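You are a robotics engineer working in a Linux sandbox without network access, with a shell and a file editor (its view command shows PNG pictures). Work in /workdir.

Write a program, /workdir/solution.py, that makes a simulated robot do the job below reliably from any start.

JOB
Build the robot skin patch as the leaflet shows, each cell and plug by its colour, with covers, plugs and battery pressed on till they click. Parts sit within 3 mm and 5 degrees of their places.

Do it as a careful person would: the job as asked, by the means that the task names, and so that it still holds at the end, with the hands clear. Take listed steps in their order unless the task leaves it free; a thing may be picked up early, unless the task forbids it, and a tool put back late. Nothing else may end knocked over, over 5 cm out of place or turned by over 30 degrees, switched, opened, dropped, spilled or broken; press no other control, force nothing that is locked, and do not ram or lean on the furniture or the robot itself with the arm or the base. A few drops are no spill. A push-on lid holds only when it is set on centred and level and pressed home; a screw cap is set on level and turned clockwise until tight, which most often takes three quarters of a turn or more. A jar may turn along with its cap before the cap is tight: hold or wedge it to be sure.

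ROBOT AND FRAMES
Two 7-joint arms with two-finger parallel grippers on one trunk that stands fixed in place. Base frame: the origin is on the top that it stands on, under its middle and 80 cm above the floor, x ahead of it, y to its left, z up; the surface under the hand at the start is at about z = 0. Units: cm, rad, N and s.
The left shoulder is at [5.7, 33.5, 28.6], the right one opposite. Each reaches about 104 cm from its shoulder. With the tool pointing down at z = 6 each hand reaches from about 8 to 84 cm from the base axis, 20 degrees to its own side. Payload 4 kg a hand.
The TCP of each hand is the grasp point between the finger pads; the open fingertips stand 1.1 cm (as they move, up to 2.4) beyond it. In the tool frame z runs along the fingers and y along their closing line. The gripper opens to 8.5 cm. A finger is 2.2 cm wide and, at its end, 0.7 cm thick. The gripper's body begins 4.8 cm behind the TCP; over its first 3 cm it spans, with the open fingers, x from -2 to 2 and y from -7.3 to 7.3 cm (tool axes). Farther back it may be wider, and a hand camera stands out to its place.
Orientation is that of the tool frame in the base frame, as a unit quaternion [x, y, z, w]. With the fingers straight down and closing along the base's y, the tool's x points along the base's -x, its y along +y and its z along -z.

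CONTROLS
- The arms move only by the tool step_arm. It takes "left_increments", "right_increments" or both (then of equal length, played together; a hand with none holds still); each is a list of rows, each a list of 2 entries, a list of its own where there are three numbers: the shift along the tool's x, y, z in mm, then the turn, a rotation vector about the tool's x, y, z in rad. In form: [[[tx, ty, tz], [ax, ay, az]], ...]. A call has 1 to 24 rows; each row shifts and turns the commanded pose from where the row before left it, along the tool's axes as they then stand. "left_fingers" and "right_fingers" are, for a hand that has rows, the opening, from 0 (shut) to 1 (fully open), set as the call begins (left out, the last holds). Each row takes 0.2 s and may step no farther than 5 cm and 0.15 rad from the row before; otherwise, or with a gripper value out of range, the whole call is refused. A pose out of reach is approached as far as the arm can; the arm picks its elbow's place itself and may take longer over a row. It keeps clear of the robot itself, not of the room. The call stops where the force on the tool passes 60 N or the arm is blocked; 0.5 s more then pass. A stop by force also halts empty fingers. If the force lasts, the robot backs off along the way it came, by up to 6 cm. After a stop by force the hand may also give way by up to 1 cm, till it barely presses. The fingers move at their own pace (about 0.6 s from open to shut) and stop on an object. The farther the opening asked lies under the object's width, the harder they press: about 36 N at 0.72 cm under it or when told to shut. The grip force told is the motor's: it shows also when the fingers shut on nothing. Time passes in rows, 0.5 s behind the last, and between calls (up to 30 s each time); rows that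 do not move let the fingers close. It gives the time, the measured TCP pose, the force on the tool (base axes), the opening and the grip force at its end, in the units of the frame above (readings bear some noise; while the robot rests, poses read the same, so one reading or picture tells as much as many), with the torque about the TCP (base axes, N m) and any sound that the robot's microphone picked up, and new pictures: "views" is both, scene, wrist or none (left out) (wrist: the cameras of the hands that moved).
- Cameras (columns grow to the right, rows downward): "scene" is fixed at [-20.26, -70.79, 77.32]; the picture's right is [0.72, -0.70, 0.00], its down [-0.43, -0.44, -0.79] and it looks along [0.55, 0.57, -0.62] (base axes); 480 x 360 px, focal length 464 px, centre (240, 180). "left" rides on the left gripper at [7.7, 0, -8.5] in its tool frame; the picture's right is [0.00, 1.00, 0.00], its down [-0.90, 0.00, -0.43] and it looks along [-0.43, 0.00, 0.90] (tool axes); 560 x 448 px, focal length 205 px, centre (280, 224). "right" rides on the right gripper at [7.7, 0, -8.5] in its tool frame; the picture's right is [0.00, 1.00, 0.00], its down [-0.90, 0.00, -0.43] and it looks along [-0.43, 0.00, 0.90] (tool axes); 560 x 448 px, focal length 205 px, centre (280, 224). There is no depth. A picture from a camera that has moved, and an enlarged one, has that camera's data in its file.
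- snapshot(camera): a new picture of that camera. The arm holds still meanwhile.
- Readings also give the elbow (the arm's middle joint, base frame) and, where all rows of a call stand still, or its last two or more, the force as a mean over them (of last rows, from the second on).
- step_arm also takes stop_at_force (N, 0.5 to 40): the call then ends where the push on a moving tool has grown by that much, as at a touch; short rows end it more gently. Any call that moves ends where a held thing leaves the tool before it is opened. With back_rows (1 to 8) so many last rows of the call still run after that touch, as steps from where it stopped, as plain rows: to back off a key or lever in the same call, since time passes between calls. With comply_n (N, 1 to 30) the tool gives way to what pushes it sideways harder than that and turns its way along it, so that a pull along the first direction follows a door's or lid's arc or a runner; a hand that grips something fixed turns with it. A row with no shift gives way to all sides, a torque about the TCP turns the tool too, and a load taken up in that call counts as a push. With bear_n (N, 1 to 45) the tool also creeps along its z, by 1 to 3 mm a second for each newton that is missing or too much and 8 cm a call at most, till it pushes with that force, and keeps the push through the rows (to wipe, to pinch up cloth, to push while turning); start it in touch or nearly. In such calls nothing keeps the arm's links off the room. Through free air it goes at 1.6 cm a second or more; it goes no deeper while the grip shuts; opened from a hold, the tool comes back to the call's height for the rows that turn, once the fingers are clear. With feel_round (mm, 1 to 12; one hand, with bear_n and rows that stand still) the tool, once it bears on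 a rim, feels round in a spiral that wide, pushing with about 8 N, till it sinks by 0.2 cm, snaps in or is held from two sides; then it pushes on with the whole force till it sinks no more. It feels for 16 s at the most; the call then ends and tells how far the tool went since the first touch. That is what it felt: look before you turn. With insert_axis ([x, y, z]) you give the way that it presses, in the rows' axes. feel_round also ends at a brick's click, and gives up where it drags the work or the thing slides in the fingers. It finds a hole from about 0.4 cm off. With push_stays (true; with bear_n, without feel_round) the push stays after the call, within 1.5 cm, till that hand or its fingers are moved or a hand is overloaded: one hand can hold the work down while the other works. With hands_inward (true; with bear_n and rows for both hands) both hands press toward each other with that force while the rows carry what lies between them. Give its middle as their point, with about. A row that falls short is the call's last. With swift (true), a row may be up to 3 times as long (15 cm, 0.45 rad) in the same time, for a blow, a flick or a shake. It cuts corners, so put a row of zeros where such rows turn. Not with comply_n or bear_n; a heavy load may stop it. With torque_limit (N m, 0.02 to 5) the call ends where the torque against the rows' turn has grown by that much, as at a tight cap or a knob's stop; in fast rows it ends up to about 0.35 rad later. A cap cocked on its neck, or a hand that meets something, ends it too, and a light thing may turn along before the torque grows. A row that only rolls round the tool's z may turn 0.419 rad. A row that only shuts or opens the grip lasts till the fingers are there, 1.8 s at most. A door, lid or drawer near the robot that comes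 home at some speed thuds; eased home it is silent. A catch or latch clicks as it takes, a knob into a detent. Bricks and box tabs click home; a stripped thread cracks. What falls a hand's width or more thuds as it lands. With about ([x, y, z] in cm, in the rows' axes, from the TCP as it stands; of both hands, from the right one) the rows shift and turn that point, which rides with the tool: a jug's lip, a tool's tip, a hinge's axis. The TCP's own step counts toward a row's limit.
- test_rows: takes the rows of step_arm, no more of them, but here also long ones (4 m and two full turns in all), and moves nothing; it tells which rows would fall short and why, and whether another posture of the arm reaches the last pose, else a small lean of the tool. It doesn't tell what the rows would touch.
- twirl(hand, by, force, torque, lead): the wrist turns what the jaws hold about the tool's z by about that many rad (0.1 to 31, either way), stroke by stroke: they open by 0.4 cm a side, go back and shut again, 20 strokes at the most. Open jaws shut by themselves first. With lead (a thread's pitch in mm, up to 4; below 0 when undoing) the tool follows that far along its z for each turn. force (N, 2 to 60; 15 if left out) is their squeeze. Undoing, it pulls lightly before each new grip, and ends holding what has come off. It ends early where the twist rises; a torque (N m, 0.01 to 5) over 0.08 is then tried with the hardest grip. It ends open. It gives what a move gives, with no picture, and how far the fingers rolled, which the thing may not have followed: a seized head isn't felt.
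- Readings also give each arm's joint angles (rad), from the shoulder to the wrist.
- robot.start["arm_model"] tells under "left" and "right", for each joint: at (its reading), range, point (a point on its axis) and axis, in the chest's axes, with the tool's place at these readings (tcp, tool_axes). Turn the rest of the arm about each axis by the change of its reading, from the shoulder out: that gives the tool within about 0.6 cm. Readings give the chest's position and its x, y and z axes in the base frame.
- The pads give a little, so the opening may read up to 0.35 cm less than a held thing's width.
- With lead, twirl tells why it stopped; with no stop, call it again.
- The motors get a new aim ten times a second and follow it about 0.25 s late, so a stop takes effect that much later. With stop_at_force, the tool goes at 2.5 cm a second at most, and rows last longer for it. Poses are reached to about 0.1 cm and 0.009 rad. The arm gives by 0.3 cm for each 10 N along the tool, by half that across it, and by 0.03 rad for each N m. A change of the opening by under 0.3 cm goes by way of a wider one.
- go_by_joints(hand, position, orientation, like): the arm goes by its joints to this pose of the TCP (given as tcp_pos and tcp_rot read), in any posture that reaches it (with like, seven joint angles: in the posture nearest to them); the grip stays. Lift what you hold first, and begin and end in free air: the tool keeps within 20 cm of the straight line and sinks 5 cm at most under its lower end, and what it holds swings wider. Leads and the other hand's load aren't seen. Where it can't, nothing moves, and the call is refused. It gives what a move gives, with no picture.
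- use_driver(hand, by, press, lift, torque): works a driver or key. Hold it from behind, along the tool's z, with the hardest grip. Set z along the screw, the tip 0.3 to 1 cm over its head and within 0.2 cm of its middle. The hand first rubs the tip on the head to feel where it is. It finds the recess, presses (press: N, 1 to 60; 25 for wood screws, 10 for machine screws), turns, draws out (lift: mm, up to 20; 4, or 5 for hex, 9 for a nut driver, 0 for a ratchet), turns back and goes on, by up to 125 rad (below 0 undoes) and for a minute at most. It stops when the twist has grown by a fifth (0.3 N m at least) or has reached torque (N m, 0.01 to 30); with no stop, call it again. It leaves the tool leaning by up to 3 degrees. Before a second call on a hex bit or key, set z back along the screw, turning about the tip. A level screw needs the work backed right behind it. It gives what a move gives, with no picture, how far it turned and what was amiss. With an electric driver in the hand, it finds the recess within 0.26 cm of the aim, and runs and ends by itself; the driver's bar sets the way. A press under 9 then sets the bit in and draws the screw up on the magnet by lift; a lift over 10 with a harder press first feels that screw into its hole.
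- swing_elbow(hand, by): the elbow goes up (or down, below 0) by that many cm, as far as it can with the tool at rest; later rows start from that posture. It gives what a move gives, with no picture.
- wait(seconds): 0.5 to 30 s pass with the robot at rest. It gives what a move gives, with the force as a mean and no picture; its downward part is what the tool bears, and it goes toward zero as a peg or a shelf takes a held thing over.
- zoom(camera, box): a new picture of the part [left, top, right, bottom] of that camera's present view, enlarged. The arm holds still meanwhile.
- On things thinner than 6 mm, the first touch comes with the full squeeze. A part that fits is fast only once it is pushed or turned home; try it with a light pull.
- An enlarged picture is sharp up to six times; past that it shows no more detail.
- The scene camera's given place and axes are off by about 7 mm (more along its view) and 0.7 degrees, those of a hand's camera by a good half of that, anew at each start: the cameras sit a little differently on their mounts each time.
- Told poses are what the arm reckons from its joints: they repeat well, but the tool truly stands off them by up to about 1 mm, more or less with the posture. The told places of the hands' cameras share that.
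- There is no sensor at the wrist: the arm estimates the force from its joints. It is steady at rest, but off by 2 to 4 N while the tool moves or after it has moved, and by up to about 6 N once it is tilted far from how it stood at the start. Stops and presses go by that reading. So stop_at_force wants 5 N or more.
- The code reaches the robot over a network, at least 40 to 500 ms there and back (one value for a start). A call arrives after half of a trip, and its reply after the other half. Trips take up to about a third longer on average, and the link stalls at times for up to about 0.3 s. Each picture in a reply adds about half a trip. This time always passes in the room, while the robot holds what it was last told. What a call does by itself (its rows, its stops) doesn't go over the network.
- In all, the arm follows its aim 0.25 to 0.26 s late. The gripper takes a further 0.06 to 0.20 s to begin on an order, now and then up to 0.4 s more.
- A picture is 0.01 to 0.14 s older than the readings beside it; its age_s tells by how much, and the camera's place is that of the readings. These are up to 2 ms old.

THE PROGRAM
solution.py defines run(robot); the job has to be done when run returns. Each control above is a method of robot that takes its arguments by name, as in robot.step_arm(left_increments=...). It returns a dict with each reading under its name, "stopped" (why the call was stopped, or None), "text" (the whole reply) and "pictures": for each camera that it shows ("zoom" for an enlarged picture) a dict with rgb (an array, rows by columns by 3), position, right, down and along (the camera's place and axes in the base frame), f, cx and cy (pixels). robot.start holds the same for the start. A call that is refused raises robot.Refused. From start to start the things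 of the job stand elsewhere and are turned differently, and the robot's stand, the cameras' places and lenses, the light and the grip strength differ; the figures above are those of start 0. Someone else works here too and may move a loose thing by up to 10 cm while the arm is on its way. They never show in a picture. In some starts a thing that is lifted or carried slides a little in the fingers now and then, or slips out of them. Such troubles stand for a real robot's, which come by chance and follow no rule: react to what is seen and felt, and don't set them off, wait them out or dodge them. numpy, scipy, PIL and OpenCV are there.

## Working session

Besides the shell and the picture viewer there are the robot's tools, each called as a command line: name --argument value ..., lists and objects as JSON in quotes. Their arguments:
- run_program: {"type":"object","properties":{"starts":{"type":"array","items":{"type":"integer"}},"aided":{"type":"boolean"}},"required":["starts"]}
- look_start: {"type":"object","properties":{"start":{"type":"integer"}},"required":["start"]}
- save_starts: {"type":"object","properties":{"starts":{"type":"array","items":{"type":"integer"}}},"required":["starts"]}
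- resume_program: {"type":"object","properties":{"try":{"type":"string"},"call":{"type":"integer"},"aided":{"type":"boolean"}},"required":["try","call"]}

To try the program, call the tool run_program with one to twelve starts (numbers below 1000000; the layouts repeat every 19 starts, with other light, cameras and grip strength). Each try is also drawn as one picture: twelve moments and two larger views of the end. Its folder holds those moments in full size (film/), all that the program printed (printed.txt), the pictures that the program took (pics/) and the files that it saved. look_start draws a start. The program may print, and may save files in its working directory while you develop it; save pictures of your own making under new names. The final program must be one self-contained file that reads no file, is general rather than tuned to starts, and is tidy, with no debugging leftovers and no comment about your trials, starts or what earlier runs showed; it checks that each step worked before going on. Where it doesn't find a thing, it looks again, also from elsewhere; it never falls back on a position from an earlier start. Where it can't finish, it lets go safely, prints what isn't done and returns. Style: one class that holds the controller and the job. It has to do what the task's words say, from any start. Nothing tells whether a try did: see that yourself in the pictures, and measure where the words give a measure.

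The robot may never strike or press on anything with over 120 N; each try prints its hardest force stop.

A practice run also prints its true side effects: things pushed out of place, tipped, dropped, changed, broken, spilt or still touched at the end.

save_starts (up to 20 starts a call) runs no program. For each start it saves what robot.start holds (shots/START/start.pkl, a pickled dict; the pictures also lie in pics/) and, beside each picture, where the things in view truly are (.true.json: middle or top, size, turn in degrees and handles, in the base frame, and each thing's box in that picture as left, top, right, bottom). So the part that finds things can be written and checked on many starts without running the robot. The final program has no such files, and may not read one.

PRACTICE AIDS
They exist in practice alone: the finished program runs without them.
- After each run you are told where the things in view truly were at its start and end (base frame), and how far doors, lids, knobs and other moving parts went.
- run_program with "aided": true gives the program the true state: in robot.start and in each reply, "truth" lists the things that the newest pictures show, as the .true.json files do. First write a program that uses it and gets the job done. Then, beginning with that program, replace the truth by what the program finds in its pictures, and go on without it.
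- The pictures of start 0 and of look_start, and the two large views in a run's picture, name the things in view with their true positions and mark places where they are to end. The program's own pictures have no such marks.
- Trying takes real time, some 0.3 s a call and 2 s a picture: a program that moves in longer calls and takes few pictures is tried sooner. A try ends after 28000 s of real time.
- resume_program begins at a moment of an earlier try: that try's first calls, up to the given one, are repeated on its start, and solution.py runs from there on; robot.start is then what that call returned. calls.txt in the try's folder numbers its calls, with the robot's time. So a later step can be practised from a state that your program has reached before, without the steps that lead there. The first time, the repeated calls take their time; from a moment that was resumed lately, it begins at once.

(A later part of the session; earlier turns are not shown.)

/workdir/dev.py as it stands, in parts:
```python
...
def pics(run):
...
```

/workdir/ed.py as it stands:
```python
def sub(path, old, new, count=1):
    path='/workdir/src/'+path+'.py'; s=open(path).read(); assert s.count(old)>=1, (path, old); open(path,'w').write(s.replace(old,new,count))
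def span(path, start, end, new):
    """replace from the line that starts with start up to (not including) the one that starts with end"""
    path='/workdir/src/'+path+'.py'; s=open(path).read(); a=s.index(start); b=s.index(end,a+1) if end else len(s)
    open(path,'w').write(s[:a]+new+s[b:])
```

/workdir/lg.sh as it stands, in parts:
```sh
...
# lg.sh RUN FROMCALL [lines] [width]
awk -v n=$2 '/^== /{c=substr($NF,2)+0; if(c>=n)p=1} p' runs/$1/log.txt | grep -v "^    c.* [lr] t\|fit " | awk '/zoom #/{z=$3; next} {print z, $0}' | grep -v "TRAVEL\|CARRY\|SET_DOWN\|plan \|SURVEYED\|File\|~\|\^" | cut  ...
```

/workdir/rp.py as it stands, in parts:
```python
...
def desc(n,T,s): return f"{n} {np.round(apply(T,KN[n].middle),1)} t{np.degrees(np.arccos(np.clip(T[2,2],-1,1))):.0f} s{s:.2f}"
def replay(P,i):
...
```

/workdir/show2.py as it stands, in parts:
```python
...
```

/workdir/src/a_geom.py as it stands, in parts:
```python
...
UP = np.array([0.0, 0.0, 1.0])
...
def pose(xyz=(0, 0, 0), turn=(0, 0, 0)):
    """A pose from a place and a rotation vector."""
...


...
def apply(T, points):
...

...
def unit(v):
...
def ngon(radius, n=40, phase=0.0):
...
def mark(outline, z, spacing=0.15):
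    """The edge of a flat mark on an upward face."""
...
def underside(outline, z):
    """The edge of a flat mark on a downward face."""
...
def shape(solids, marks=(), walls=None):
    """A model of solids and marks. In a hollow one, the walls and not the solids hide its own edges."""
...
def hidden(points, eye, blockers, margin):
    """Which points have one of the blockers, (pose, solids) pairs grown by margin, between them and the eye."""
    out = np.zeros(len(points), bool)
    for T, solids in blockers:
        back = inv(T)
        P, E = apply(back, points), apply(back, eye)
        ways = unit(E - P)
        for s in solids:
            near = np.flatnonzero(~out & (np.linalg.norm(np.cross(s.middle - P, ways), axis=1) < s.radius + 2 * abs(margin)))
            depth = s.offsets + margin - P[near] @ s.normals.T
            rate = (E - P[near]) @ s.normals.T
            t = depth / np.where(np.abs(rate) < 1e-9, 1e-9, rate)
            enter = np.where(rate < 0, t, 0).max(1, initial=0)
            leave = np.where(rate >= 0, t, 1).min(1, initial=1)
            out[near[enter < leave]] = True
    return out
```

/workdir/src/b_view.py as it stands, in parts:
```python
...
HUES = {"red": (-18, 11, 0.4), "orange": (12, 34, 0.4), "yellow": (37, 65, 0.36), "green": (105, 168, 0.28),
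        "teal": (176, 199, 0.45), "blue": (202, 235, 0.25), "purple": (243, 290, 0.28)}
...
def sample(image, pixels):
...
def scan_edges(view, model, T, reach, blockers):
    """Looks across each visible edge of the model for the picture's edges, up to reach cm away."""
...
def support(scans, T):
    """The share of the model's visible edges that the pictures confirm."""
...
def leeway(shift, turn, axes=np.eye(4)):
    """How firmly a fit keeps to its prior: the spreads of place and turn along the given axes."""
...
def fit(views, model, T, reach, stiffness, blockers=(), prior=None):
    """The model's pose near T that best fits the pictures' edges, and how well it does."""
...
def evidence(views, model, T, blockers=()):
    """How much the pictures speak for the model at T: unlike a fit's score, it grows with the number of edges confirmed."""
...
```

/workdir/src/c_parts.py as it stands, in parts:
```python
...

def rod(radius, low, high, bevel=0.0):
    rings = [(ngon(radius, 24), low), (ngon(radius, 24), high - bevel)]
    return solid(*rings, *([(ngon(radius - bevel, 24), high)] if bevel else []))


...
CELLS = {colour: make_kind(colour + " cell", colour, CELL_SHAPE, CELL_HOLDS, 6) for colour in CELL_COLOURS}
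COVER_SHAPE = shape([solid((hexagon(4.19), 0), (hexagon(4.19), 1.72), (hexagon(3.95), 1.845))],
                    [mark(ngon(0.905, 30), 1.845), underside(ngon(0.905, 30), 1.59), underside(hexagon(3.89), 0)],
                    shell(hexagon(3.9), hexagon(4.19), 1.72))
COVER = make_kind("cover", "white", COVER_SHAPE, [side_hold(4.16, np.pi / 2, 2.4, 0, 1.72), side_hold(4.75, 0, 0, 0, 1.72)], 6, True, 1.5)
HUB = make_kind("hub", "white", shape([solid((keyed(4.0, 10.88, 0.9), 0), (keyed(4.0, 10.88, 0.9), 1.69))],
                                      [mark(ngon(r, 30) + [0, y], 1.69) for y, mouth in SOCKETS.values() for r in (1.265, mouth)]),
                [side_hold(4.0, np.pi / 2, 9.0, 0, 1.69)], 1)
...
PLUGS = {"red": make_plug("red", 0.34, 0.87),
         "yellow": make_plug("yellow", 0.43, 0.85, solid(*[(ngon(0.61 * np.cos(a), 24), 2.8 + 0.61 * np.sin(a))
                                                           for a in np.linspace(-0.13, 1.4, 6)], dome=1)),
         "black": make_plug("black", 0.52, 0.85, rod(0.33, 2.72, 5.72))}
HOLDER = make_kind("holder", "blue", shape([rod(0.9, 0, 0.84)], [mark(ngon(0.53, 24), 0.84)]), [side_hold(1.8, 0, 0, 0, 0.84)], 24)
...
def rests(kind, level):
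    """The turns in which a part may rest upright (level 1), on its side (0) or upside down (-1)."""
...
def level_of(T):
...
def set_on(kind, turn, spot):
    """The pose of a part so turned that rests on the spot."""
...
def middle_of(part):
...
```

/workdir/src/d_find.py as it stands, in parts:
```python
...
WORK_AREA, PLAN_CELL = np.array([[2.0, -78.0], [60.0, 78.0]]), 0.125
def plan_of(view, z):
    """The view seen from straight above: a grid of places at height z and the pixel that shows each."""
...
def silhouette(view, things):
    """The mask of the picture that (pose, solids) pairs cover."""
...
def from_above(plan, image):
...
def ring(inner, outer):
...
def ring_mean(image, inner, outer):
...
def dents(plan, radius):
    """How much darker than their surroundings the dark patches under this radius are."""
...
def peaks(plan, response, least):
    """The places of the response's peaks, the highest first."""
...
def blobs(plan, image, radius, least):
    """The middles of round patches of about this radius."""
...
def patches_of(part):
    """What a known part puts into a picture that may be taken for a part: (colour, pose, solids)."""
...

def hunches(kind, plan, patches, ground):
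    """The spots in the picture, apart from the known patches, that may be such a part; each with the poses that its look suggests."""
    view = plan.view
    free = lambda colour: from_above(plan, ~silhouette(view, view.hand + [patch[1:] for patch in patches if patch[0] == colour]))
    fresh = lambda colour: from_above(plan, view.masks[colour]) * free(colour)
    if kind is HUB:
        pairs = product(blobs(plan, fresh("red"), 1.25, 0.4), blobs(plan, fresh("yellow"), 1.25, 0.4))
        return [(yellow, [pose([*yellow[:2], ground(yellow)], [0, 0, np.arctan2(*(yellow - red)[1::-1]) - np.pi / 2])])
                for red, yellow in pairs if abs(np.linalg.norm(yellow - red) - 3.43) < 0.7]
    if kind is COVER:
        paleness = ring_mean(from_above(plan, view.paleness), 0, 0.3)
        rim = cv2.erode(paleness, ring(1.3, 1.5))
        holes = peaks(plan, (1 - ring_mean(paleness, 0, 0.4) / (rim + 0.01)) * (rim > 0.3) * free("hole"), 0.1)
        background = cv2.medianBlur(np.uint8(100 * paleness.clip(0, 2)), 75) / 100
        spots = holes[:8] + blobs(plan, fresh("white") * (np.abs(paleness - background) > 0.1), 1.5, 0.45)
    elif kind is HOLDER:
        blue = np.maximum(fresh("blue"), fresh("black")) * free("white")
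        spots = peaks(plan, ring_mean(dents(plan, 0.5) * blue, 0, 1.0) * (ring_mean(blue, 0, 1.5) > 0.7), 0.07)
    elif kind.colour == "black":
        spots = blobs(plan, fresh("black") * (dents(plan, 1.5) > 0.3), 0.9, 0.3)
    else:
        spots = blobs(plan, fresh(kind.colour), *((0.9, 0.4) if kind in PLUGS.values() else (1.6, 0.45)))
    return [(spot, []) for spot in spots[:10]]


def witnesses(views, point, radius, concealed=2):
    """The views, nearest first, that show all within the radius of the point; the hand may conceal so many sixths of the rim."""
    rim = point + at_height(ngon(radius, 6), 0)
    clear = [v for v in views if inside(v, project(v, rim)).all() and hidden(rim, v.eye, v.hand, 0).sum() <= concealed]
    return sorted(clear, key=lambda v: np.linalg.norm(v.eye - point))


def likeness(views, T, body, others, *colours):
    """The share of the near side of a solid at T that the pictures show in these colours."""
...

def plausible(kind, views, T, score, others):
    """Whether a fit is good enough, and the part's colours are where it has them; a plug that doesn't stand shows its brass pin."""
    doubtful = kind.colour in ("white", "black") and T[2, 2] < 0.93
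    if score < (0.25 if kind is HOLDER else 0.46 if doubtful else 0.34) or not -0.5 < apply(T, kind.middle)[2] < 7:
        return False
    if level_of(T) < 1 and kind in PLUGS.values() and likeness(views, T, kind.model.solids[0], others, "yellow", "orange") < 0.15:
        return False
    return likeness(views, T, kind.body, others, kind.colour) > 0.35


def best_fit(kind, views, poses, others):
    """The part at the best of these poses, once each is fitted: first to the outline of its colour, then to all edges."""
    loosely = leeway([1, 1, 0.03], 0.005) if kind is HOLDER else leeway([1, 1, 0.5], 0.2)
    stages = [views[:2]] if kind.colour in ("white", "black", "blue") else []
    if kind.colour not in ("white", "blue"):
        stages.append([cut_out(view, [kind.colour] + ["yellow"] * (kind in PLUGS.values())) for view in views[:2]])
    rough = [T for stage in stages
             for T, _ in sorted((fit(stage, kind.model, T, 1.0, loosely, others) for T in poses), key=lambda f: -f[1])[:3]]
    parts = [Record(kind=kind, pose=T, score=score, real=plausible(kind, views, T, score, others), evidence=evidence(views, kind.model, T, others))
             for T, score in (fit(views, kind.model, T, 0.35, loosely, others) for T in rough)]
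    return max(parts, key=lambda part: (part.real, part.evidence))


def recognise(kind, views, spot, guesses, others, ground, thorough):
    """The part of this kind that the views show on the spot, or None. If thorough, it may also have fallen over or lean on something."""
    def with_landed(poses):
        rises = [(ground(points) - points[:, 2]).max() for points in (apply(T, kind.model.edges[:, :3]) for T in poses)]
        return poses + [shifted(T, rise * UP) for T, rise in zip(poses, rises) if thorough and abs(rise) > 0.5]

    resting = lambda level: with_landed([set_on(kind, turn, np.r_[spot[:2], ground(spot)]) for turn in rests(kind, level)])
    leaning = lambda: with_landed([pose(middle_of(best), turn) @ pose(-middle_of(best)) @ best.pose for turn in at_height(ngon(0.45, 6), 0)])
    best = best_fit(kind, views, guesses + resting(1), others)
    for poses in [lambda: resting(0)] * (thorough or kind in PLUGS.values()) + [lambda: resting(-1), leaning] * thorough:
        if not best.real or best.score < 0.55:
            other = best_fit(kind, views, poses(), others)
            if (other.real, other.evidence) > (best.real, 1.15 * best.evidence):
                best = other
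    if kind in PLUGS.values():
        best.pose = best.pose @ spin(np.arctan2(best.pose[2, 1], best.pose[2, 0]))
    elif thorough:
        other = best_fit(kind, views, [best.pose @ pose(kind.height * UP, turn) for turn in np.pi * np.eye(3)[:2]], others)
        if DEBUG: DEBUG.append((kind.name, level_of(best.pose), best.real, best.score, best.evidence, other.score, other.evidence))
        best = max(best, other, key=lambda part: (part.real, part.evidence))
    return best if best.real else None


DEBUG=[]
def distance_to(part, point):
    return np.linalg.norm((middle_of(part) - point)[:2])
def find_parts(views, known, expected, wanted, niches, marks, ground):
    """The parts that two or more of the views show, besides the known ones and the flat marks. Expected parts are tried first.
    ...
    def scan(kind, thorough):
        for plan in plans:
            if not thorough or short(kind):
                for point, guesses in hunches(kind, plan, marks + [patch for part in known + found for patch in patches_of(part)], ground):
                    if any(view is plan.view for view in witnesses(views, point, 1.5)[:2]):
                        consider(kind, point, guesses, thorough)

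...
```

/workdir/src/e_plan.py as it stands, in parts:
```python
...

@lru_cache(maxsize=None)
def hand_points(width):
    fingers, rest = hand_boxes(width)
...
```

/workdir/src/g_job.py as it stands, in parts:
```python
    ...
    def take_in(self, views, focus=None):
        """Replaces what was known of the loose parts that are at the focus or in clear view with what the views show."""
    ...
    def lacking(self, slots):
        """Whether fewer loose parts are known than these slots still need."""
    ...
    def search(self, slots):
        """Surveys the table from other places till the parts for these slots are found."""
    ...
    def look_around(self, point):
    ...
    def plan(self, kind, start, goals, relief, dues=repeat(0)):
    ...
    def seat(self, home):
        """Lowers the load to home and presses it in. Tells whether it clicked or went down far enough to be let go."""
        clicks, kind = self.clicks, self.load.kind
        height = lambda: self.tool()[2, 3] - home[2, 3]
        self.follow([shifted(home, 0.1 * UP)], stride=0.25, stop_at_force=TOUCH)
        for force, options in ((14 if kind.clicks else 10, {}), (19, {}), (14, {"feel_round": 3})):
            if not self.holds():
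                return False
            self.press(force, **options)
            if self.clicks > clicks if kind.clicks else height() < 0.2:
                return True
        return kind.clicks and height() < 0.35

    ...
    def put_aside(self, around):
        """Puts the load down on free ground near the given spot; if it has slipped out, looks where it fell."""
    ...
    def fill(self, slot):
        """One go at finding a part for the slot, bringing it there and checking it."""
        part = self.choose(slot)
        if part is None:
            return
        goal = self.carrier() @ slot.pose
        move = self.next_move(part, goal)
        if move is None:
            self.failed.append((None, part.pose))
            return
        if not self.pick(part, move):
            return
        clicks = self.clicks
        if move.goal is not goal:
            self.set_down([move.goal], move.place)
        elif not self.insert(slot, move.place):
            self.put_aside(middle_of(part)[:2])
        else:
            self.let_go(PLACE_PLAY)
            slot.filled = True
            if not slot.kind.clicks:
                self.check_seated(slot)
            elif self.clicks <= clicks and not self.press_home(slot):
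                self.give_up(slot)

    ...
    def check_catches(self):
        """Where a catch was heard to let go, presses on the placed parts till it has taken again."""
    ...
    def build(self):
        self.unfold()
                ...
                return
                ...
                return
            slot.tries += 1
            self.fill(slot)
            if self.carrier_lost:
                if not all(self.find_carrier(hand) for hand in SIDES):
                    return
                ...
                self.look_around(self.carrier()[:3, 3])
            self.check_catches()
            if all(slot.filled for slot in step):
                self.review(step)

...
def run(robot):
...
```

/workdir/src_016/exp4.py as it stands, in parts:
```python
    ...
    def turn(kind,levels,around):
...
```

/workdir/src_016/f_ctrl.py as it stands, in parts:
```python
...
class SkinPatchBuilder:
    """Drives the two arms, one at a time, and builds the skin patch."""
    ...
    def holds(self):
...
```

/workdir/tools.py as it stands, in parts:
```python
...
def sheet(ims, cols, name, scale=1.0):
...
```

```bash
cd /workdir && cat > t22.py <<'E'
from rp import *
ringm=shape([],[mark(ngon(0.905, 30), 1.845), underside(ngon(0.905, 30), 1.59)],COVER_SHAPE.walls)
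def rs(views,T,others=()):
    sc=[s for s in (scan_edges(v,ringm,T,.15,list(others)) for v in views) if s]
    return support(sc,T) if sc else np.nan
def go(run):
    P=pics(run); out=[]
    for i,p in enumerate(P):
        if 'found' not in p: continue
        C=[(T,s) for n,T,s in p['found'] if n=='cover']
        if not C: continue
        views=[vw(q) for q in P[i-p['state']['n']+1:i+1]]
        for T,s in C:
            w=witnesses(views,apply(T,COVER.middle),1.5)[:3]
            lo=leeway([1,1,.5],.2)
            A,a=fit(w,COVER_SHAPE,T,.35,lo); B,b=fit(w,COVER_SHAPE,T@pose(COVER.height*UP,[np.pi,0,0]),.35,lo)
            out.append((run[-2:],i,round(np.linalg.norm(w[0].eye-T[:3,3])),round(np.degrees(np.arccos(A[2,2]))),round(a,2),round(b,2),round(evidence(w,COVER_SHAPE,A)),round(evidence(w,COVER_SHAPE,B)),round(rs(w,A),2),round(rs(w,B),2)))
    return out
if __name__=='__main__':
    with Pool(2) as p: R=sum(p.map(go,['016_start%d'%i for i in (32,33,35,39,41,36)]+['015_start14']),[])
    pickle.dump(R,open('tmp/ring.pkl','wb'))
    A=np.array([r[2:] for r in R],float); print(len(R)); print(np.nanpercentile(A,[1,5,50,95,99],axis=0).round(2))
    for r in R:
        if not(r[8]>r[9]+.2) or r[3]>20: print(*r)
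E
time OMP_NUM_THREADS=1 python t22.py
```

```text
206
[[1.9000e+01 0.0000e+00 4.1000e-01 3.5000e-01 8.3700e+01 5.4300e+01
  1.1000e-01 4.0000e-02]
 [1.9000e+01 0.0000e+00 4.6000e-01 3.8000e-01 1.2850e+02 7.2250e+01
  1.3000e-01 6.0000e-02]
 [2.9000e+01 1.0000e+00 5.5000e-01 4.5000e-01 2.0950e+02 1.3450e+02
  6.6000e-01 1.1000e-01]
 [3.4000e+01 1.2000e+01 6.8000e-01 6.0000e-01 2.8625e+02 2.0000e+02
  7.9000e-01 7.4000e-01]
 [3.4000e+01 9.0000e+01 7.2000e-01 6.5000e-01 3.1535e+02 2.3280e+02
  8.6000e-01 8.1000e-01]]
32 186 31 34 0.56 0.56 187 180 0.08 0.52
32 188 19 35 0.57 0.57 176 187 0.08 0.68
32 201 19 0 0.59 0.61 201 208 0.11 0.75
32 214 19 0 0.62 0.65 223 227 0.11 0.79
33 128 29 10 0.51 0.55 147 162 0.14 0.75
33 130 20 12 0.5 0.62 139 195 0.14 0.73
33 142 31 1 0.54 0.57 185 196 0.16 0.8
33 144 20 0 0.58 0.63 200 218 0.11 0.74
35 84 33 1 0.53 0.56 179 188 0.13 0.69
35 86 20 1 0.51 0.52 154 157 0.16 0.61
35 99 20 1 0.56 0.6 195 213 0.14 0.73
35 112 20 2 0.48 0.52 136 153 0.12 0.57
35 126 20 1 0.5 0.53 158 170 0.17 0.62
35 139 20 0 0.53 0.57 176 193 0.16 0.63
35 152 20 0 0.51 0.55 153 169 0.13 0.59
35 165 20 1 0.51 0.56 156 176 0.18 0.63
35 173 31 2 0.46 0.49 128 139 0.12 0.62
35 175 20 1 0.44 0.52 103 140 0.14 0.61
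35 188 20 0 0.59 0.65 201 229 0.14 0.77
35 203 20 2 0.52 0.56 155 172 0.14 0.61
39 167 34 9 0.36 0.38 72 80 0.16 0.27
39 167 32 24 0.36 0.35 54 60 0.24 0.25
39 169 20 0 0.58 0.65 203 238 0.12 0.83
39 172 31 16 0.41 0.4 83 76 0.24 0.39
39 174 20 12 0.58 0.61 189 197 0.18 0.81
39 187 20 1 0.53 0.66 180 250 0.18 0.81
39 201 20 1 0.51 0.64 166 233 0.14 0.77
39 211 31 10 0.56 0.58 181 182 0.2 0.82
39 213 18 170 0.67 0.5 216 137 0.81 0.14
39 219 19 90 0.7 0.54 185 131 0.57 nan
41 96 29 27 0.52 0.39 167 82 0.77 0.05
41 98 19 27 0.54 0.37 169 74 0.64 0.12
41 107 29 2 0.5 0.53 135 155 0.12 0.74
41 109 18 180 0.63 0.5 201 143 0.76 0.13
41 113 19 90 0.6 0.44 150 83 0.36 0.08
real	0m11.589s
user	0m20.941s
sys	0m0.364s
```

```bash
cd /workdir && cat > e5.py <<'E'
from ed import *
sub('c_parts','[mark(ngon(0.905, 30), 1.845), underside(ngon(0.905, 30), 1.59),','[mark(COVER_HOLE, 1.845), underside(COVER_HOLE, 1.59),')
sub('c_parts','COVER_SHAPE =','''COVER_HOLE = ngon(0.905, 80)  # many points, since the hole's depth alone tells which way up a cover lies
COVER_SHAPE =''')
sub('d_find','guesses + resting(1)','with_landed(guesses) + resting(1)')
sub('d_find',' or not -0.5 < apply(T, kind.middle)[2] < 7:',' or not -0.8 < apply(T, kind.corners)[:, 2].min() < 5.5:')
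sub('d_find','''        if DEBUG: DEBUG.append((kind.name, level_of(best.pose), best.real, best.score, best.evidence, other.score, other.evidence))
''','')
sub('d_find','DEBUG=[]\n','')
E
python e5.py; cat > t23.py <<'E'
from rp import *
import t11
run,i,name=sys.argv[1],int(sys.argv[2]),sys.argv[3]; at=np.array(list(map(float,sys.argv[4:6])))
G=t11.find_parts.__globals__
ob,oh=G['best_fit'],G['hunches']
def bf(kind,views,poses,others):
    r=ob(kind,views,poses,others)
    if kind.name==name and distance_to(r,np.r_[at,0])<3.5: print('   fit',len(poses),desc(name,r.pose,r.score),r.real,round(r.evidence),'like',round(likeness(views,r.pose,kind.body,others,kind.colour),2))
    return r
def hu(kind,*a):
    r=oh(kind,*a)
    if kind.name==name: print('hunches',[np.round(p[:2],1).tolist() for p,_ in r])
    return r if kind.name==name else []
for g in (G,SkinPatchBuilder.take_in.__globals__): g['best_fit'],g['hunches']=bf,hu
b,new,views=replay(pics(run),i); print([desc(p.kind.name,p.pose,p.score) for p in new])
E
export OMP_NUM_THREADS=1; python t23.py 016_start41 146 hub 25 -26.4; python t23.py 016_start39 226 cover 30.3 -11.5;  python t23.py 016_start37 204 "black plug" 33 1
```

```text
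hunches [[25.1, -27.0]]
   fit 13 hub [ 25.  -26.8   0.2] t11 s0.37 False 112 like 0.64
hunches [[24.9, -26.8]]
   fit 13 hub [ 24.9 -26.8   0.2] t11 s0.37 False 112 like 0.64
hunches [[25.1, -27.0]]
   fit 26 hub [ 25.3 -26.4   1.7] t30 s0.65 True 389 like 0.7
   fit 2 hub [ 25.3 -26.4   1.7] t150 s0.64 True 238 like 0.9
['hub [ 25.3 -26.4   1.7] t30 s0.65']
hunches [[24.1, -9.9], [35.8, -40.1], [11.5, -21.3], [4.4, -4.8], [11.6, 5.6], [15.9, -7.5], [36.1, -10.8], [15.2, -4.5], [42.2, -10.6], [41.4, -18.8]]
hunches [[25.0, -10.4], [22.4, 10.6], [13.2, 6.1], [37.1, -11.4], [7.5, 3.1], [11.2, 4.8], [43.1, -12.2], [16.9, -8.5], [37.8, -7.3], [20.5, -11.3]]
hunches [[24.1, -9.9], [35.8, -40.1], [11.5, -21.3], [4.4, -4.8], [11.6, 5.6], [15.9, -7.5], [36.1, -10.8], [15.2, -4.5], [42.2, -10.6], [41.4, -18.8]]
hunches [[25.0, -10.4], [22.4, 10.6], [13.2, 6.1], [37.1, -11.4], [7.5, 3.1], [11.2, 4.8], [43.1, -12.2], [16.9, -8.5], [37.8, -7.3], [20.5, -11.3]]
[]
hunches [[52.4, -1.9], [38.1, 5.4], [32.8, 14.8], [22.2, -5.9], [38.1, -6.5], [25.4, -6.0], [37.9, 3.9], [31.1, 12.1], [26.0, 9.1], [22.1, -3.1]]
hunches [[21.8, 5.6], [33.2, 15.5], [26.4, 15.3], [52.0, -2.0], [21.9, -6.3], [37.5, 4.5], [37.8, 13.8], [37.8, 10.8], [37.6, 8.0], [26.4, 9.5]]
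hunches [[52.4, -1.9], [38.1, 5.4], [32.8, 14.8], [22.2, -5.9], [38.1, -6.5], [25.4, -6.0], [37.9, 3.9], [31.1, 12.1], [26.0, 9.1], [22.1, -3.1]]
hunches [[21.8, 5.6], [33.2, 15.5], [26.4, 15.3], [52.0, -2.0], [21.9, -6.3], [37.5, 4.5], [37.8, 13.8], [37.8, 10.8], [37.6, 8.0], [26.4, 9.5]]
[]
```

```bash
cd /workdir && cat > t24.py <<'E'
from rp import *
ims=[]
def crop(plan,im,c,h=14):
    i,j=np.round((np.array(c)-plan.places[0,0,:2])/PLAN_CELL).astype(int)[::-1]; n=int(h/PLAN_CELL)
    im=np.pad(im,[(n,n),(n,n)]+[(0,0)]*(im.ndim-2))[i:i+2*n,j:j+2*n]
    im=np.clip(im,0,255).astype(np.uint8); return np.dstack([im]*3) if im.ndim==2 else im
for run,i,c in (('016_start39',226,(27,-9)),('016_start37',204,(32,2))):
    P=pics(run)
    for k in (i-1,i):
        v=vw(P[k]); plan=plan_of(v,2.2)
        tones=sample(v.tones,plan.pixels); ims.append(crop(plan,tones,c))
        g=cv2.GaussianBlur(tones,(0,0),1); grad=np.hypot(*[np.linalg.norm(d,axis=2) for d in np.gradient(g,axis=(0,1))])/np.sqrt(g.mean(2)+20)
        ims.append(crop(plan,grad/v.grain*60,c))
        ims.append(crop(plan,dents(plan,1.5)*400,c))
        ims.append(crop(plan,np.dstack([from_above(plan,v.masks[x]) for x in('orange','yellow','black')])*255,c))
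sheet(ims,8,'v.png',.9)
E
python t24.py
```

```text
(no output)
```

View /workdir/v.png

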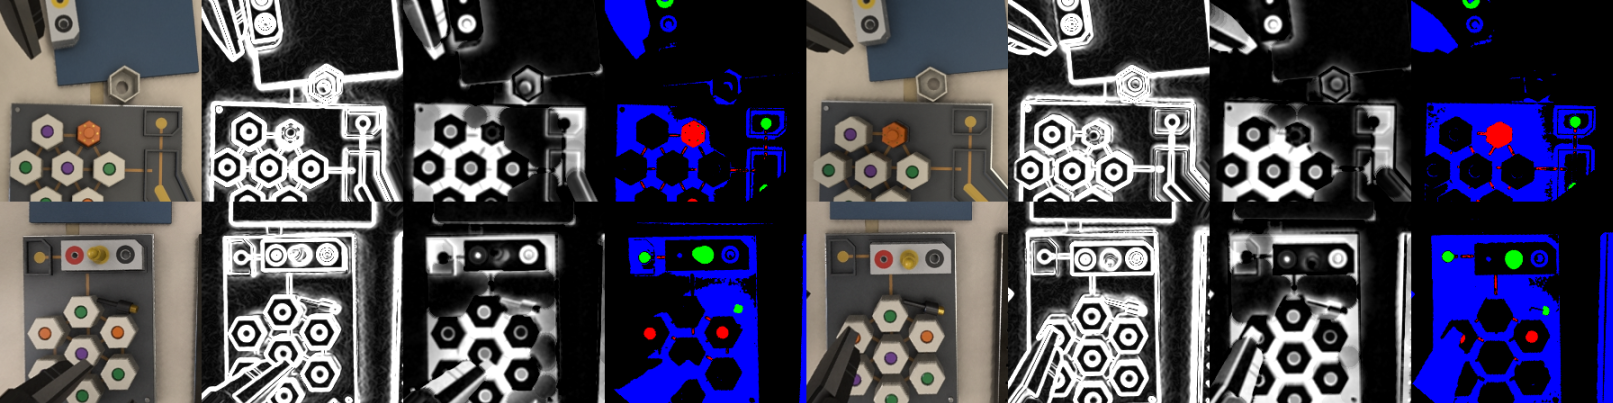

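```bash
cd /workdir && cat > e6.py <<'E'
from ed import *
span('d_find','def hunches(','def witnesses','''def outlined(plan):
    """Where the picture has edges."""
    tones = cv2.GaussianBlur(sample(plan.view.tones, plan.pixels), (0, 0), 1)
    return np.linalg.norm(np.gradient(tones, axis=(0, 1)), axis=(0, 3)) > 2.5 * plan.view.grain * np.sqrt(tones.mean(2) + 20)


def hunches(kind, plan, patches, ground, thorough):
    """The spots in the picture, apart from the known patches, that may be such a part; each with the poses that its look suggests."""
    view, suggested = plan.view, []
    free = lambda *colours: from_above(plan, ~silhouette(view, view.hand + [patch[1:] for patch in patches if patch[0] in colours]))
    fresh = lambda colour: from_above(plan, view.masks[colour]) * free(colour)
    on_ground = lambda spot: np.r_[spot[:2], ground(spot)]
    if kind is HUB:
        pairs = product(blobs(plan, fresh("red"), 1.25, 0.4), blobs(plan, fresh("yellow"), 1.25, 0.4))
        return [(yellow, [pose(on_ground(yellow), [0, 0, np.arctan2(*(yellow - red)[1::-1]) - np.pi / 2])])
                for red, yellow in pairs if abs(np.linalg.norm(yellow - red) - 3.43) < 0.7]
    if kind is COVER:
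        paleness = ring_mean(from_above(plan, view.paleness), 0, 0.3)
        rim = cv2.erode(paleness, ring(1.3, 1.5))
        holes = peaks(plan, (1 - ring_mean(paleness, 0, 0.4) / (rim + 0.01)) * (rim > 0.3) * free("hole"), 0.1)
        background = cv2.medianBlur(np.uint8(100 * paleness.clip(0, 2)), 75) / 100
        spots = holes[:8] + blobs(plan, fresh("white") * (np.abs(paleness - background) > 0.1), 1.5, 0.45)
        if thorough:
            pale = ring_mean(fresh("white"), 0, 2.2) > 0.4
            suggested = [(spot, []) for spot in peaks(plan, ring_mean(outlined(plan) * free("white", *HUES), 0, 2.3) * pale, 0.4)[:5]]
    elif kind is HOLDER:
        blue = np.maximum(fresh("blue"), fresh("black")) * free("white")
        spots = peaks(plan, ring_mean(dents(plan, 0.5) * blue, 0, 1.0) * (ring_mean(blue, 0, 1.5) > 0.7), 0.07)
    elif kind.colour == "black":
        spots = blobs(plan, fresh("black") * (dents(plan, 1.5) > 0.3), 0.9, 0.3)
        suggested = [(pin, [set_on(kind, turn, on_ground(pin) + 1.3 * turn[:3, 2]) for turn in rests(kind, 0)])
                     for pin in blobs(plan, fresh("yellow"), 0.45, 0.4)[:4]]
    else:
        spots = blobs(plan, fresh(kind.colour), *((0.9, 0.4) if kind in PLUGS.values() else (1.6, 0.45)))
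    return suggested + [(spot, []) for spot in spots[:10]]


''')
sub('d_find','patches_of(part)], ground):','patches_of(part)], ground, thorough):')
sub('d_find','(thorough or kind in PLUGS.values())','(thorough or kind.colour in ("red", "yellow"))')
E
python e6.py; export OMP_NUM_THREADS=1;  python t23.py 016_start39 226 cover 30.3 -11.5;  python t23.py 016_start37 204 "black plug" 37 4.5
```

```text
hunches [[24.1, -9.9], [35.8, -40.1], [11.5, -21.3], [4.4, -4.8], [11.6, 5.6], [15.9, -7.5], [36.1, -10.8], [15.2, -4.5], [42.2, -10.6], [41.4, -18.8]]
hunches [[25.0, -10.4], [22.4, 10.6], [13.2, 6.1], [37.1, -11.4], [7.5, 3.1], [11.2, 4.8], [43.1, -12.2], [16.9, -8.5], [37.8, -7.3], [20.5, -11.3]]
hunches [[29.4, -10.5], [36.6, -2.8], [36.8, -6.3], [33.9, -0.3], [43.8, -6.5], [24.1, -9.9], [35.8, -40.1], [11.5, -21.3], [4.4, -4.8], [11.6, 5.6], [15.9, -7.5], [36.1, -10.8], [15.2, -4.5], [42.2, -10.6], [41.4, -18.8]]
   fit 6 cover [ 29.6 -11.1   0.8] t26 s0.33 False 47 like 0.72
   fit 16 cover [ 29.4 -11.1   0.9] t99 s0.40 False 76 like 0.82
   fit 6 cover [ 29.7 -10.7   2.6] t177 s0.32 False 51 like 0.6
   fit 12 cover [ 29.5 -11.2   0.4] t99 s0.36 False 63 like 0.91
   fit 2 cover [ 29.5 -11.1   1. ] t80 s0.34 False 35 like 0.85
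hunches [[30.4, -11.2], [37.2, -3.3], [24.9, -10.3], [37.5, -7.4], [35.5, -1.3], [25.0, -10.4], [22.4, 10.6], [13.2, 6.1], [37.1, -11.4], [7.5, 3.1], [11.2, 4.8], [43.1, -12.2], [16.9, -8.5], [37.8, -7.3], [20.5, -11.3]]
   fit 6 cover [ 30.2 -11.5   1.5] t11 s0.46 True 142 like 0.93
   fit 12 cover [ 30.4 -11.5   1.7] t93 s0.38 False 55 like 1.0
   fit 6 cover [ 30.3 -11.5   1.3] t172 s0.58 True 218 like 0.94
   fit 2 cover [ 30.2 -11.5   1.5] t11 s0.46 True 142 like 0.93
['cover [ 30.3 -11.5   1.3] t172 s0.58']
hunches [[36.5, 2.9], [52.4, -1.9], [38.1, 5.4], [32.8, 14.8], [22.2, -5.9], [38.1, -6.5], [25.4, -6.0], [37.9, 3.9], [31.1, 12.1], [26.0, 9.1], [22.1, -3.1]]
   fit 13 black plug [35.3  2.6  2.1] t86 s0.42 False 52 like 0.9
   fit 1 black plug [38.   5.3  3. ] t2 s0.17 False -23 like 0.81
   fit 1 black plug [37.7  3.7  3.2] t3 s0.17 False -21 like 0.91
hunches [[36.6, 3.1], [34.0, 17.2], [21.8, 5.6], [33.2, 15.5], [26.4, 15.3], [52.0, -2.0], [21.9, -6.3], [37.5, 4.5], [37.8, 13.8], [37.8, 10.8], [37.6, 8.0], [26.4, 9.5]]
   fit 13 black plug [35.2  2.7  2.1] t89 s0.35 False 30 like 0.84
   fit 1 black plug [37.6  3.8  3. ] t6 s0.16 False -29 like 1.0
   fit 1 black plug [37.7  7.5  3.7] t2 s0.14 False -33 like 0.86
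hunches [[36.5, 2.9], [52.4, -1.9], [38.1, 5.4], [32.8, 14.8], [22.2, -5.9], [38.1, -6.5], [25.4, -6.0], [37.9, 3.9], [31.1, 12.1], [26.0, 9.1], [22.1, -3.1]]
   fit 17 black plug [35.3  2.6  2.1] t86 s0.42 False 52 like 0.9
   fit 18 black plug [35.9  3.3  2.6] t79 s0.26 False 1 like 0.55
   fit 1 black plug [36.6  2.8  5.5] t175 s0.24 False -1 like 0.73
   fit 11 black plug [35.3  2.6  2.1] t88 s0.42 False 53 like 0.88
   fit 1 black plug [38.   5.3  3. ] t2 s0.17 False -23 like 0.81
   fit 19 black plug [37.8  5.7  2.7] t95 s0.18 False -14 like 0.84
   fit 1 black plug [38.5  5.7  5. ] t169 s0.19 False -19 like 0.57
   fit 12 black plug [37.8  5.6  2.5] t103 s0.26 False 1 like 0.82
   fit 1 black plug [37.7  3.7  3.2] t3 s0.17 False -21 like 0.91
   fit 18 black plug [37.8  4.   2.6] t104 s0.26 False 5 like 1.0
   fit 1 black plug [38.7  4.5  5.7] t174 s0.15 False -30 like 0.49
   fit 12 black plug [37.7  4.   2.6] t103 s0.30 False 13 like 1.0
hunches [[36.6, 3.1], [34.0, 17.2], [21.8, 5.6], [33.2, 15.5], [26.4, 15.3], [52.0, -2.0], [21.9, -6.3], [37.5, 4.5], [37.8, 13.8], [37.8, 10.8], [37.6, 8.0], [26.4, 9.5]]
   fit 17 black plug [35.2  2.7  2.1] t89 s0.35 False 30 like 0.84
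   fit 20 black plug [36.2  3.5  1.7] t103 s0.23 False -3 like 0.49
   fit 1 black plug [36.8  2.7  6.2] t172 s0.23 False -9 like 0.75
   fit 9 black plug [35.3  2.6  2.3] t80 s0.41 False 54 like 0.93
   fit 1 black plug [37.6  3.8  3. ] t6 s0.16 False -29 like 1.0
   fit 22 black plug [37.7  4.5  2.2] t86 s0.20 False -15 like 0.98
   fit 1 black plug [37.4  3.8  5.6] t160 s0.19 False -21 like 0.68
   fit 7 black plug [37.3  4.4  1.4] t65 s0.22 False -9 like 0.82
   fit 1 black plug [37.7  7.5  3.7] t2 s0.14 False -33 like 0.86
   fit 1 black plug [37.7  7.7  4.8] t164 s0.15 False -34 like 0.87
[]
```

```bash
cd /workdir && cat > e7.py <<'E'
from ed import *
span('d_find','def plausible(','def best_fit','''def plausible(kind, views, T, score, others):
    """Whether a fit is good enough, and the part's colours are where it has them; a plug that doesn't stand shows its brass pin."""
    doubtful = kind.colour in ("white", "black") and T[2, 2] < 0.93
    if level_of(T) < 1 and kind in PLUGS.values():
        if likeness(views, T, kind.model.solids[0], others, "yellow", "orange") < 0.15:
            return False
        doubtful = doubtful and likeness(views, T, kind.model.solids[0], others, "yellow") < 0.4
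    if score < (0.25 if kind is HOLDER else 0.46 if doubtful else 0.34) or not -0.8 < apply(T, kind.corners)[:, 2].min() < 5.5:
        return False
    return likeness(views, T, kind.body, others, kind.colour) > 0.35


''')
E
python e7.py; export OMP_NUM_THREADS=1; cat > t25.py <<'E'
from rp import *
import cProfile,pstats
P=pics('016_start37')
def f():
    for i in (8,13,186,204): 
        if 'state' in P[i]: t=time.time(); b,new,_=replay(P,i); print(i,round(time.time()-t),[desc(p.kind.name,p.pose,p.score) for p in new])
cProfile.run('f()','tmp/prof'); pstats.Stats('tmp/prof').sort_stats('cumtime').print_stats(28)
E
python t25.py | cut -c1-200 | grep -v "^$"
```

```text
8 13 ['hub [ 20.  -19.5   1.6] t7 s0.55', 'cover [ 38.2 -13.1   1.6] t1 s0.48', 'cover [ 30.7 -13.    1.6] t4 s0.51', 'cover [ 38.2 -27.    1.6] t2 s0.44', 'cover [ 30.7 -27.    1.6] t4 s0.50', 'cover
186 4 ['red plug [24.6 39.7  2.5] t0 s0.60', 'black plug [24.  33.   2.5] t0 s0.61', 'yellow plug [24.  36.5  2.5] t1 s0.58', 'holder [23.8 43.5  1. ] t0 s0.32']
204 11 ['black plug [35.3  2.6  2.1] t86 s0.42']
Thu Dec 24 00:55:18 2026    tmp/prof
         34912321 function calls (34646537 primitive calls) in 28.514 seconds
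   Ordered by: cumulative time
   List reduced from 385 to 28 due to restriction <28>
   ncalls  tottime  percall  cumtime  percall filename:lineno(function)
        1    0.000    0.000   28.514   28.514 {built-in method builtins.exec}
        1    0.000    0.000   28.514   28.514 <string>:1(<module>)
        1    0.000    0.000   28.514   28.514 /workdir/t25.py:4(f)
        3    0.002    0.001   28.511    9.504 /workdir/rp.py:5(replay)
        3    0.002    0.001   28.325    9.442 <string>:173(take_in)
        3    0.000    0.000   27.964    9.321 <string>:625(find_parts)
       60    0.008    0.000   24.356    0.406 <string>:640(scan)
      139    0.001    0.000   21.348    0.154 <string>:633(consider)
      112    0.002    0.000   21.150    0.189 <string>:599(recognise)
      113    0.004    0.000   21.112    0.187 <string>:586(best_fit)
      609    0.014    0.000   18.400    0.030 <string>:321(fit)
     4376    0.820    0.000   15.483    0.004 <string>:245(scan_edges)
     5643    0.014    0.000   13.607    0.002 <string>:325(<genexpr>)
     9675    3.436    0.000   12.333    0.001 <string>:170(hidden)
555103/289369    0.149    0.000   10.486    0.000 {built-in method builtins.sorted}
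      508    0.001    0.000   10.403    0.020 <string>:593(<genexpr>)
      366    0.001    0.000    7.999    0.022 <string>:595(<genexpr>)
     2067    0.005    0.000    4.655    0.002 <string>:350(rod)
     2436    1.019    0.000    4.614    0.002 <string>:292(settle)
     2097    0.062    0.000    4.585    0.002 <string>:126(solid)
     1369    0.008    0.000    4.509    0.003 <string>:510(patches_of)
     4194    0.738    0.000    4.182    0.001 <string>:104(edge_samples)
   860106    2.614    0.000    2.614    0.000 {method 'reduce' of 'numpy.ufunc' objects}
```

```bash
cd /workdir && cat > e8.py <<'E'
from ed import *
span('a_geom','    out = np.zeros(len(points), bool)\n    for T, solids in blockers','    return out\n','''    out, ways = np.zeros(len(points), bool), unit(eye - points)
    for T, solids in blockers:
        for s in solids:
            offset = T[:3, :3] @ s.middle + T[:3, 3] - eye
            near = np.flatnonzero((ways @ offset) ** 2 > offset @ offset - (s.radius + 2 * abs(margin)) ** 2)
            if len(near):
                normals = T[:3, :3] @ s.normals.T
                depth, rate = s.offsets + margin - (points[near] - T[:3, 3]) @ normals, (eye - points[near]) @ normals
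                t = depth / np.where(np.abs(rate) < 1e-9, 1e-9, rate)
                out[near] |= np.where(rate < 0, t, 0).max(1, initial=0) < np.where(rate >= 0, t, 1).min(1, initial=1)
''')
sub('c_parts','def rod(','@lru_cache(maxsize=None)\ndef rod(')
E
python e8.py; export OMP_NUM_THREADS=1; python t25.py | cut -c1-170 | grep -v "^$" | head -22
```

```text
8 7 ['hub [ 20.  -19.5   1.6] t7 s0.55', 'cover [ 38.2 -13.1   1.6] t1 s0.48', 'cover [ 30.7 -13.    1.6] t4 s0.51', 'cover [ 38.2 -27.    1.6] t2 s0.44', 'cover [ 30.7 -
186 2 ['red plug [24.6 39.7  2.5] t0 s0.60', 'black plug [24.  33.   2.5] t0 s0.61', 'yellow plug [24.  36.5  2.5] t1 s0.58', 'holder [23.8 43.5  1. ] t0 s0.32']
204 5 ['black plug [35.3  2.6  2.1] t86 s0.42']
Thu Dec 24 00:57:32 2026    tmp/prof
         9085635 function calls (9038641 primitive calls) in 14.078 seconds
   Ordered by: cumulative time
   List reduced from 385 to 28 due to restriction <28>
   ncalls  tottime  percall  cumtime  percall filename:lineno(function)
        1    0.000    0.000   14.078   14.078 {built-in method builtins.exec}
        1    0.000    0.000   14.078   14.078 <string>:1(<module>)
        1    0.000    0.000   14.078   14.078 /workdir/t25.py:4(f)
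        3    0.001    0.000   14.076    4.692 /workdir/rp.py:5(replay)
        3    0.001    0.000   13.890    4.630 <string>:173(take_in)
        3    0.000    0.000   13.695    4.565 <string>:623(find_parts)
      139    0.001    0.000   11.751    0.085 <string>:631(consider)
      112    0.002    0.000   11.703    0.104 <string>:597(recognise)
      113    0.004    0.000   11.664    0.103 <string>:584(best_fit)
       60    0.003    0.000   11.490    0.191 <string>:638(scan)
      609    0.018    0.000   10.344    0.017 <string>:318(fit)
     4376    0.853    0.000    6.292    0.001 <string>:242(scan_edges)
84517/37573    0.028    0.000    5.862    0.000 {built-in method builtins.sorted}
      508    0.002    0.000    5.845    0.012 <string>:591(<genexpr>)
```

```bash
cd /workdir && cat > e9.py <<'E'
from ed import *
sub('g_job','''            if self.clicks > clicks if kind.clicks else height() < 0.2:
                return True
''','''            if self.clicks > clicks:
                return height() < 0.6
            if not kind.clicks and height() < 0.2:
                return True
''')
sub('g_job','''            self.put_aside(middle_of(part)[:2])
''','''            kept = self.holds()
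            self.put_aside(middle_of(part)[:2])
            if kept:
                self.look_around(goal[:3, 3])
''')
sub('g_job','''            slot.tries += 1
            self.fill(slot)
''','''            slot.tries += 1
            complete = not self.lacking(step)
            self.fill(slot)
''')
sub('g_job','''            self.check_catches()
            if all(''','''            if complete:
                self.search(step)
            self.check_catches()
            if all(''')
E
python e9.py; grep -B9 "PICK FAILED" runs/016_start{31,33,41}/log.txt | cut -d/ -f2- | sed 's/\/log.txt//; s/016_start//' | cut -c1-150
```

```text
31-    c136 l t368.0 1 [32.12, 19.94, 10.37] F[1.0, 0.3, -0.5] w3.88 {'fingers': np.float64(0.46)}  
31-    c137 l t370.4 7 [35.31, 22.74, 8.27] F[0.7, 0.4, -0.4] w3.88   
31-    c138 zoom #40  
31-  fit pick s0.75 d[-0.05, -0.0, -0.04] r[0.1, -0.2, 0.0]
31-    c139 l t372.4 2 [35.31, 22.76, 7.76] F[-0.3, 1.0, 0.2] w3.88   
31-    c140 l t375.3 9 [35.2, 22.74, 3.76] F[0.1, 0.7, 0.4] w3.88 {'sf': 7}  
31-    c141 l t376.9 1 [35.22, 22.73, 3.78] F[-0.7, 1.2, 0.1] w0.0 {'fingers': 0.0}  
31-    c142 l t378.4 1 [35.22, 22.74, 3.77] F[-0.4, 1.9, 0.2] w4.15 {'fingers': np.float64(0.49)}  
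31-    c143 l t380.2 4 [35.25, 22.79, 7.1] F[0.1, 1.4, -1.2] w4.15   
31:  PICK FAILED
--
33-  DETOUR left 5.4 w3.0 pick [35.62, 39.22, 2.73] tilt 35.5 yaw 35.4 place [31.04, 33.17, 3.91] tilt 59.4 yaw -55.5 level -1>0
33-    c212 l t477.9 1 [35.45, 34.58, 10.23] F[-1.9, -0.5, -0.5] w3.89 {'fingers': np.float64(0.46)}  
33-    c213 l t479.7 5 [35.63, 39.24, 7.28] F[-1.4, -1.5, -0.3] w3.89   
33-    c214 zoom #62  
33-  fit pick s0.56 d[0.03, -0.06, 0.04] r[-0.1, 0.4, 0.2]
33-    c215 l t481.4 2 [35.71, 39.2, 6.73] F[-1.3, -0.9, -0.9] w3.89   
33-    c216 l t483.8 9 [35.7, 39.13, 3.72] F[-0.7, 0.2, -0.1] w3.89 {'sf': 7} stop stopped in row 8 (left hand): touch 
33-    c217 l t484.8 1 [35.7, 39.14, 3.72] F[-0.8, 0.2, -1.0] w4.21 {'fingers': np.float64(0.49)}  
33-    c218 l t486.4 4 [35.65, 39.14, 7.03] F[-1.7, -0.8, -2.0] w4.21   
33:  PICK FAILED
--
33-  DETOUR left 5.4 w3.0 pick [33.76, 40.06, 2.76] tilt 36.3 yaw 95.1 place [31.04, 33.17, 3.91] tilt 59.4 yaw -55.5 level -1>0
33-    c223 l t500.7 1 [35.36, 34.62, 10.22] F[-1.2, 0.7, 0.7] w3.89 {'fingers': np.float64(0.46)}  
33-    c224 l t505.7 21 [33.64, 40.12, 7.24] F[-4.7, -0.5, -1.3] w3.89   
33-    c225 zoom #65  
33-  fit pick s0.48 d[0.04, -0.06, -0.02] r[-0.0, 0.5, 0.0]
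33-    c226 l t507.4 2 [33.76, 40.02, 6.74] F[-5.1, -0.5, -1.1] w3.89   
33-    c227 l t510.0 9 [33.8, 39.87, 3.24] F[-2.3, -0.5, -3.1] w3.89 {'sf': 7} stop stopped in row 9 (left hand): touch 
33-    c228 l t511.5 1 [33.79, 39.86, 3.24] F[-2.0, -0.5, -2.8] w4.21 {'fingers': np.float64(0.49)}  
33-    c229 l t513.1 4 [33.73, 39.89, 6.57] F[-4.1, -0.2, -3.6] w4.21   
33:  PICK FAILED
--
33-  plan right 1.1 w4.16 pick [42.46, -6.27, 3.19] tilt 1.0 yaw 58.4 place [31.11, -1.84, 4.63] tilt 0.0 yaw 65.9 level 1>1
33-    c544 r t1264.6 1 [42.95, -10.35, 9.84] F[-2.5, -0.5, -0.2] w5.08 {'fingers': np.float64(0.6)}  
33-    c545 r t1266.2 4 [42.52, -6.27, 7.68] F[0.7, 0.7, -0.4] w5.08   
33-    c546 zoom #150  
33-  fit pick s0.49 d[-0.05, -0.04, -0.06] r[-0.2, -0.3, 0.3]
33-    c547 r t1267.8 2 [42.45, -6.37, 7.15] F[-0.3, 2.8, 0.0] w5.08   
33-    c548 r t1270.5 10 [42.42, -6.3, 3.69] F[-0.8, 0.9, -1.5] w5.08 {'sf': 7} stop stopped in row 10 (right hand): touch 
33-    c549 r t1272.0 1 [42.46, -6.34, 3.69] F[-0.6, 0.7, -2.0] w5.39 {'fingers': np.float64(0.63)}  
33-    c550 r t1273.6 4 [42.43, -6.32, 7.01] F[0.4, -0.7, -3.8] w5.39   
33:  PICK FAILED
--
33-    c664 r t1530.1 14 [42.42, -6.31, 7.93] F[1.4, 0.2, -1.0] w5.08   
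33-    c665 zoom #182  
33-  fit pick s0.53 d[0.04, -0.02, -0.07] r[-0.5, -0.3, 0.2]
33-    c666 r t1531.6 2 [42.4, -6.29, 7.42] F[3.2, 0.2, -0.6] w5.08   
33-    c667 r t1534.2 9 [42.52, -6.3, 3.62] F[0.5, 0.5, 2.3] w5.08 {'sf': 7}  
33-    c668 r t1536.0 1 [42.54, -6.2, 3.81] F[0.7, 0.8, 6.8] w4.12 {'fingers': 0.0}  
33-    c669 r t1537.4 3 [42.36, -6.39, 4.68] F[1.6, 0.8, 1.1] w0.0  STOP stopped in row 3 (right hand): the held thing left the tool 
33-    c670 r t1538.8 1 [42.36, -6.4, 4.68] F[1.4, 0.7, 0.4] w5.37 {'fingers': np.float64(0.63)}  
33-    c671 r t1540.4 4 [42.36, -6.35, 8.05] F[-0.7, 0.9, -2.4] w5.37   
33:  PICK FAILED
--
33-    c676 r t1557.9 1 [42.94, -10.37, 9.84] F[0.4, 1.8, -1.5] w5.05 {'fingers': np.float64(0.6)}  
33-    c677 r t1560.4 8 [42.58, -6.58, 8.04] F[-1.3, -0.3, 0.0] w5.05   
33-    c678 zoom #185  
33-  fit pick s0.43 d[0.0, 0.03, 0.01] r[-0.4, -0.1, -0.8]
33-    c679 r t1561.9 2 [42.61, -6.43, 7.62] F[-1.6, -1.4, -0.2] w5.05   
33-    c680 r t1564.7 10 [42.57, -6.17, 3.66] F[-1.2, 1.7, 1.1] w5.05 {'sf': 7}  
33-    c681 r t1566.5 1 [42.66, -6.21, 4.23] F[-2.4, -2.3, 11.4] w0.0 {'fingers': 0.0}  
33-    c682 r t1568.5 1 [42.65, -6.17, 4.2] F[0.4, -0.6, -0.8] w5.37 {'fingers': np.float64(0.63)}  
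33-    c683 r t1570.1 4 [42.57, -6.39, 6.96] F[1.4, 2.6, -0.7] w5.37   
33:  PICK FAILED
--
41-    c430 r t858.3 1 [29.44, -48.19, 10.49] F[0.2, -0.5, 0.2] w5.08 {'fingers': np.float64(0.6)}  
41-    c431 r t859.7 4 [32.86, -45.73, 8.54] F[0.5, -0.1, 0.8] w5.08   
41-    c432 zoom #125  
41-  fit pick s0.64 d[-0.05, -0.03, -0.04] r[-0.1, 0.0, 0.1]
41-    c433 r t860.8 2 [32.76, -45.75, 8.01] F[1.5, -0.6, 1.3] w5.08   
41-    c434 r t863.2 9 [32.79, -45.75, 4.07] F[0.2, -0.1, -0.2] w5.08 {'sf': 7}  
41-    c435 r t864.4 1 [32.79, -45.76, 4.06] F[0.3, -0.1, -0.6] w0.0 {'fingers': 0.0}  
41-    c436 r t865.5 1 [32.79, -45.76, 4.06] F[0.1, 0.0, -0.6] w5.36 {'fingers': np.float64(0.63)}  
41-    c437 r t866.9 4 [32.74, -45.75, 7.36] F[1.0, -0.9, -0.1] w5.36   
41:  PICK FAILED
```

```bash
cd /workdir && OMP_NUM_THREADS=1 python show2.py 0.72 016_start33:60,62,65,93,148,150,182,185
```

```text
(no output)
```

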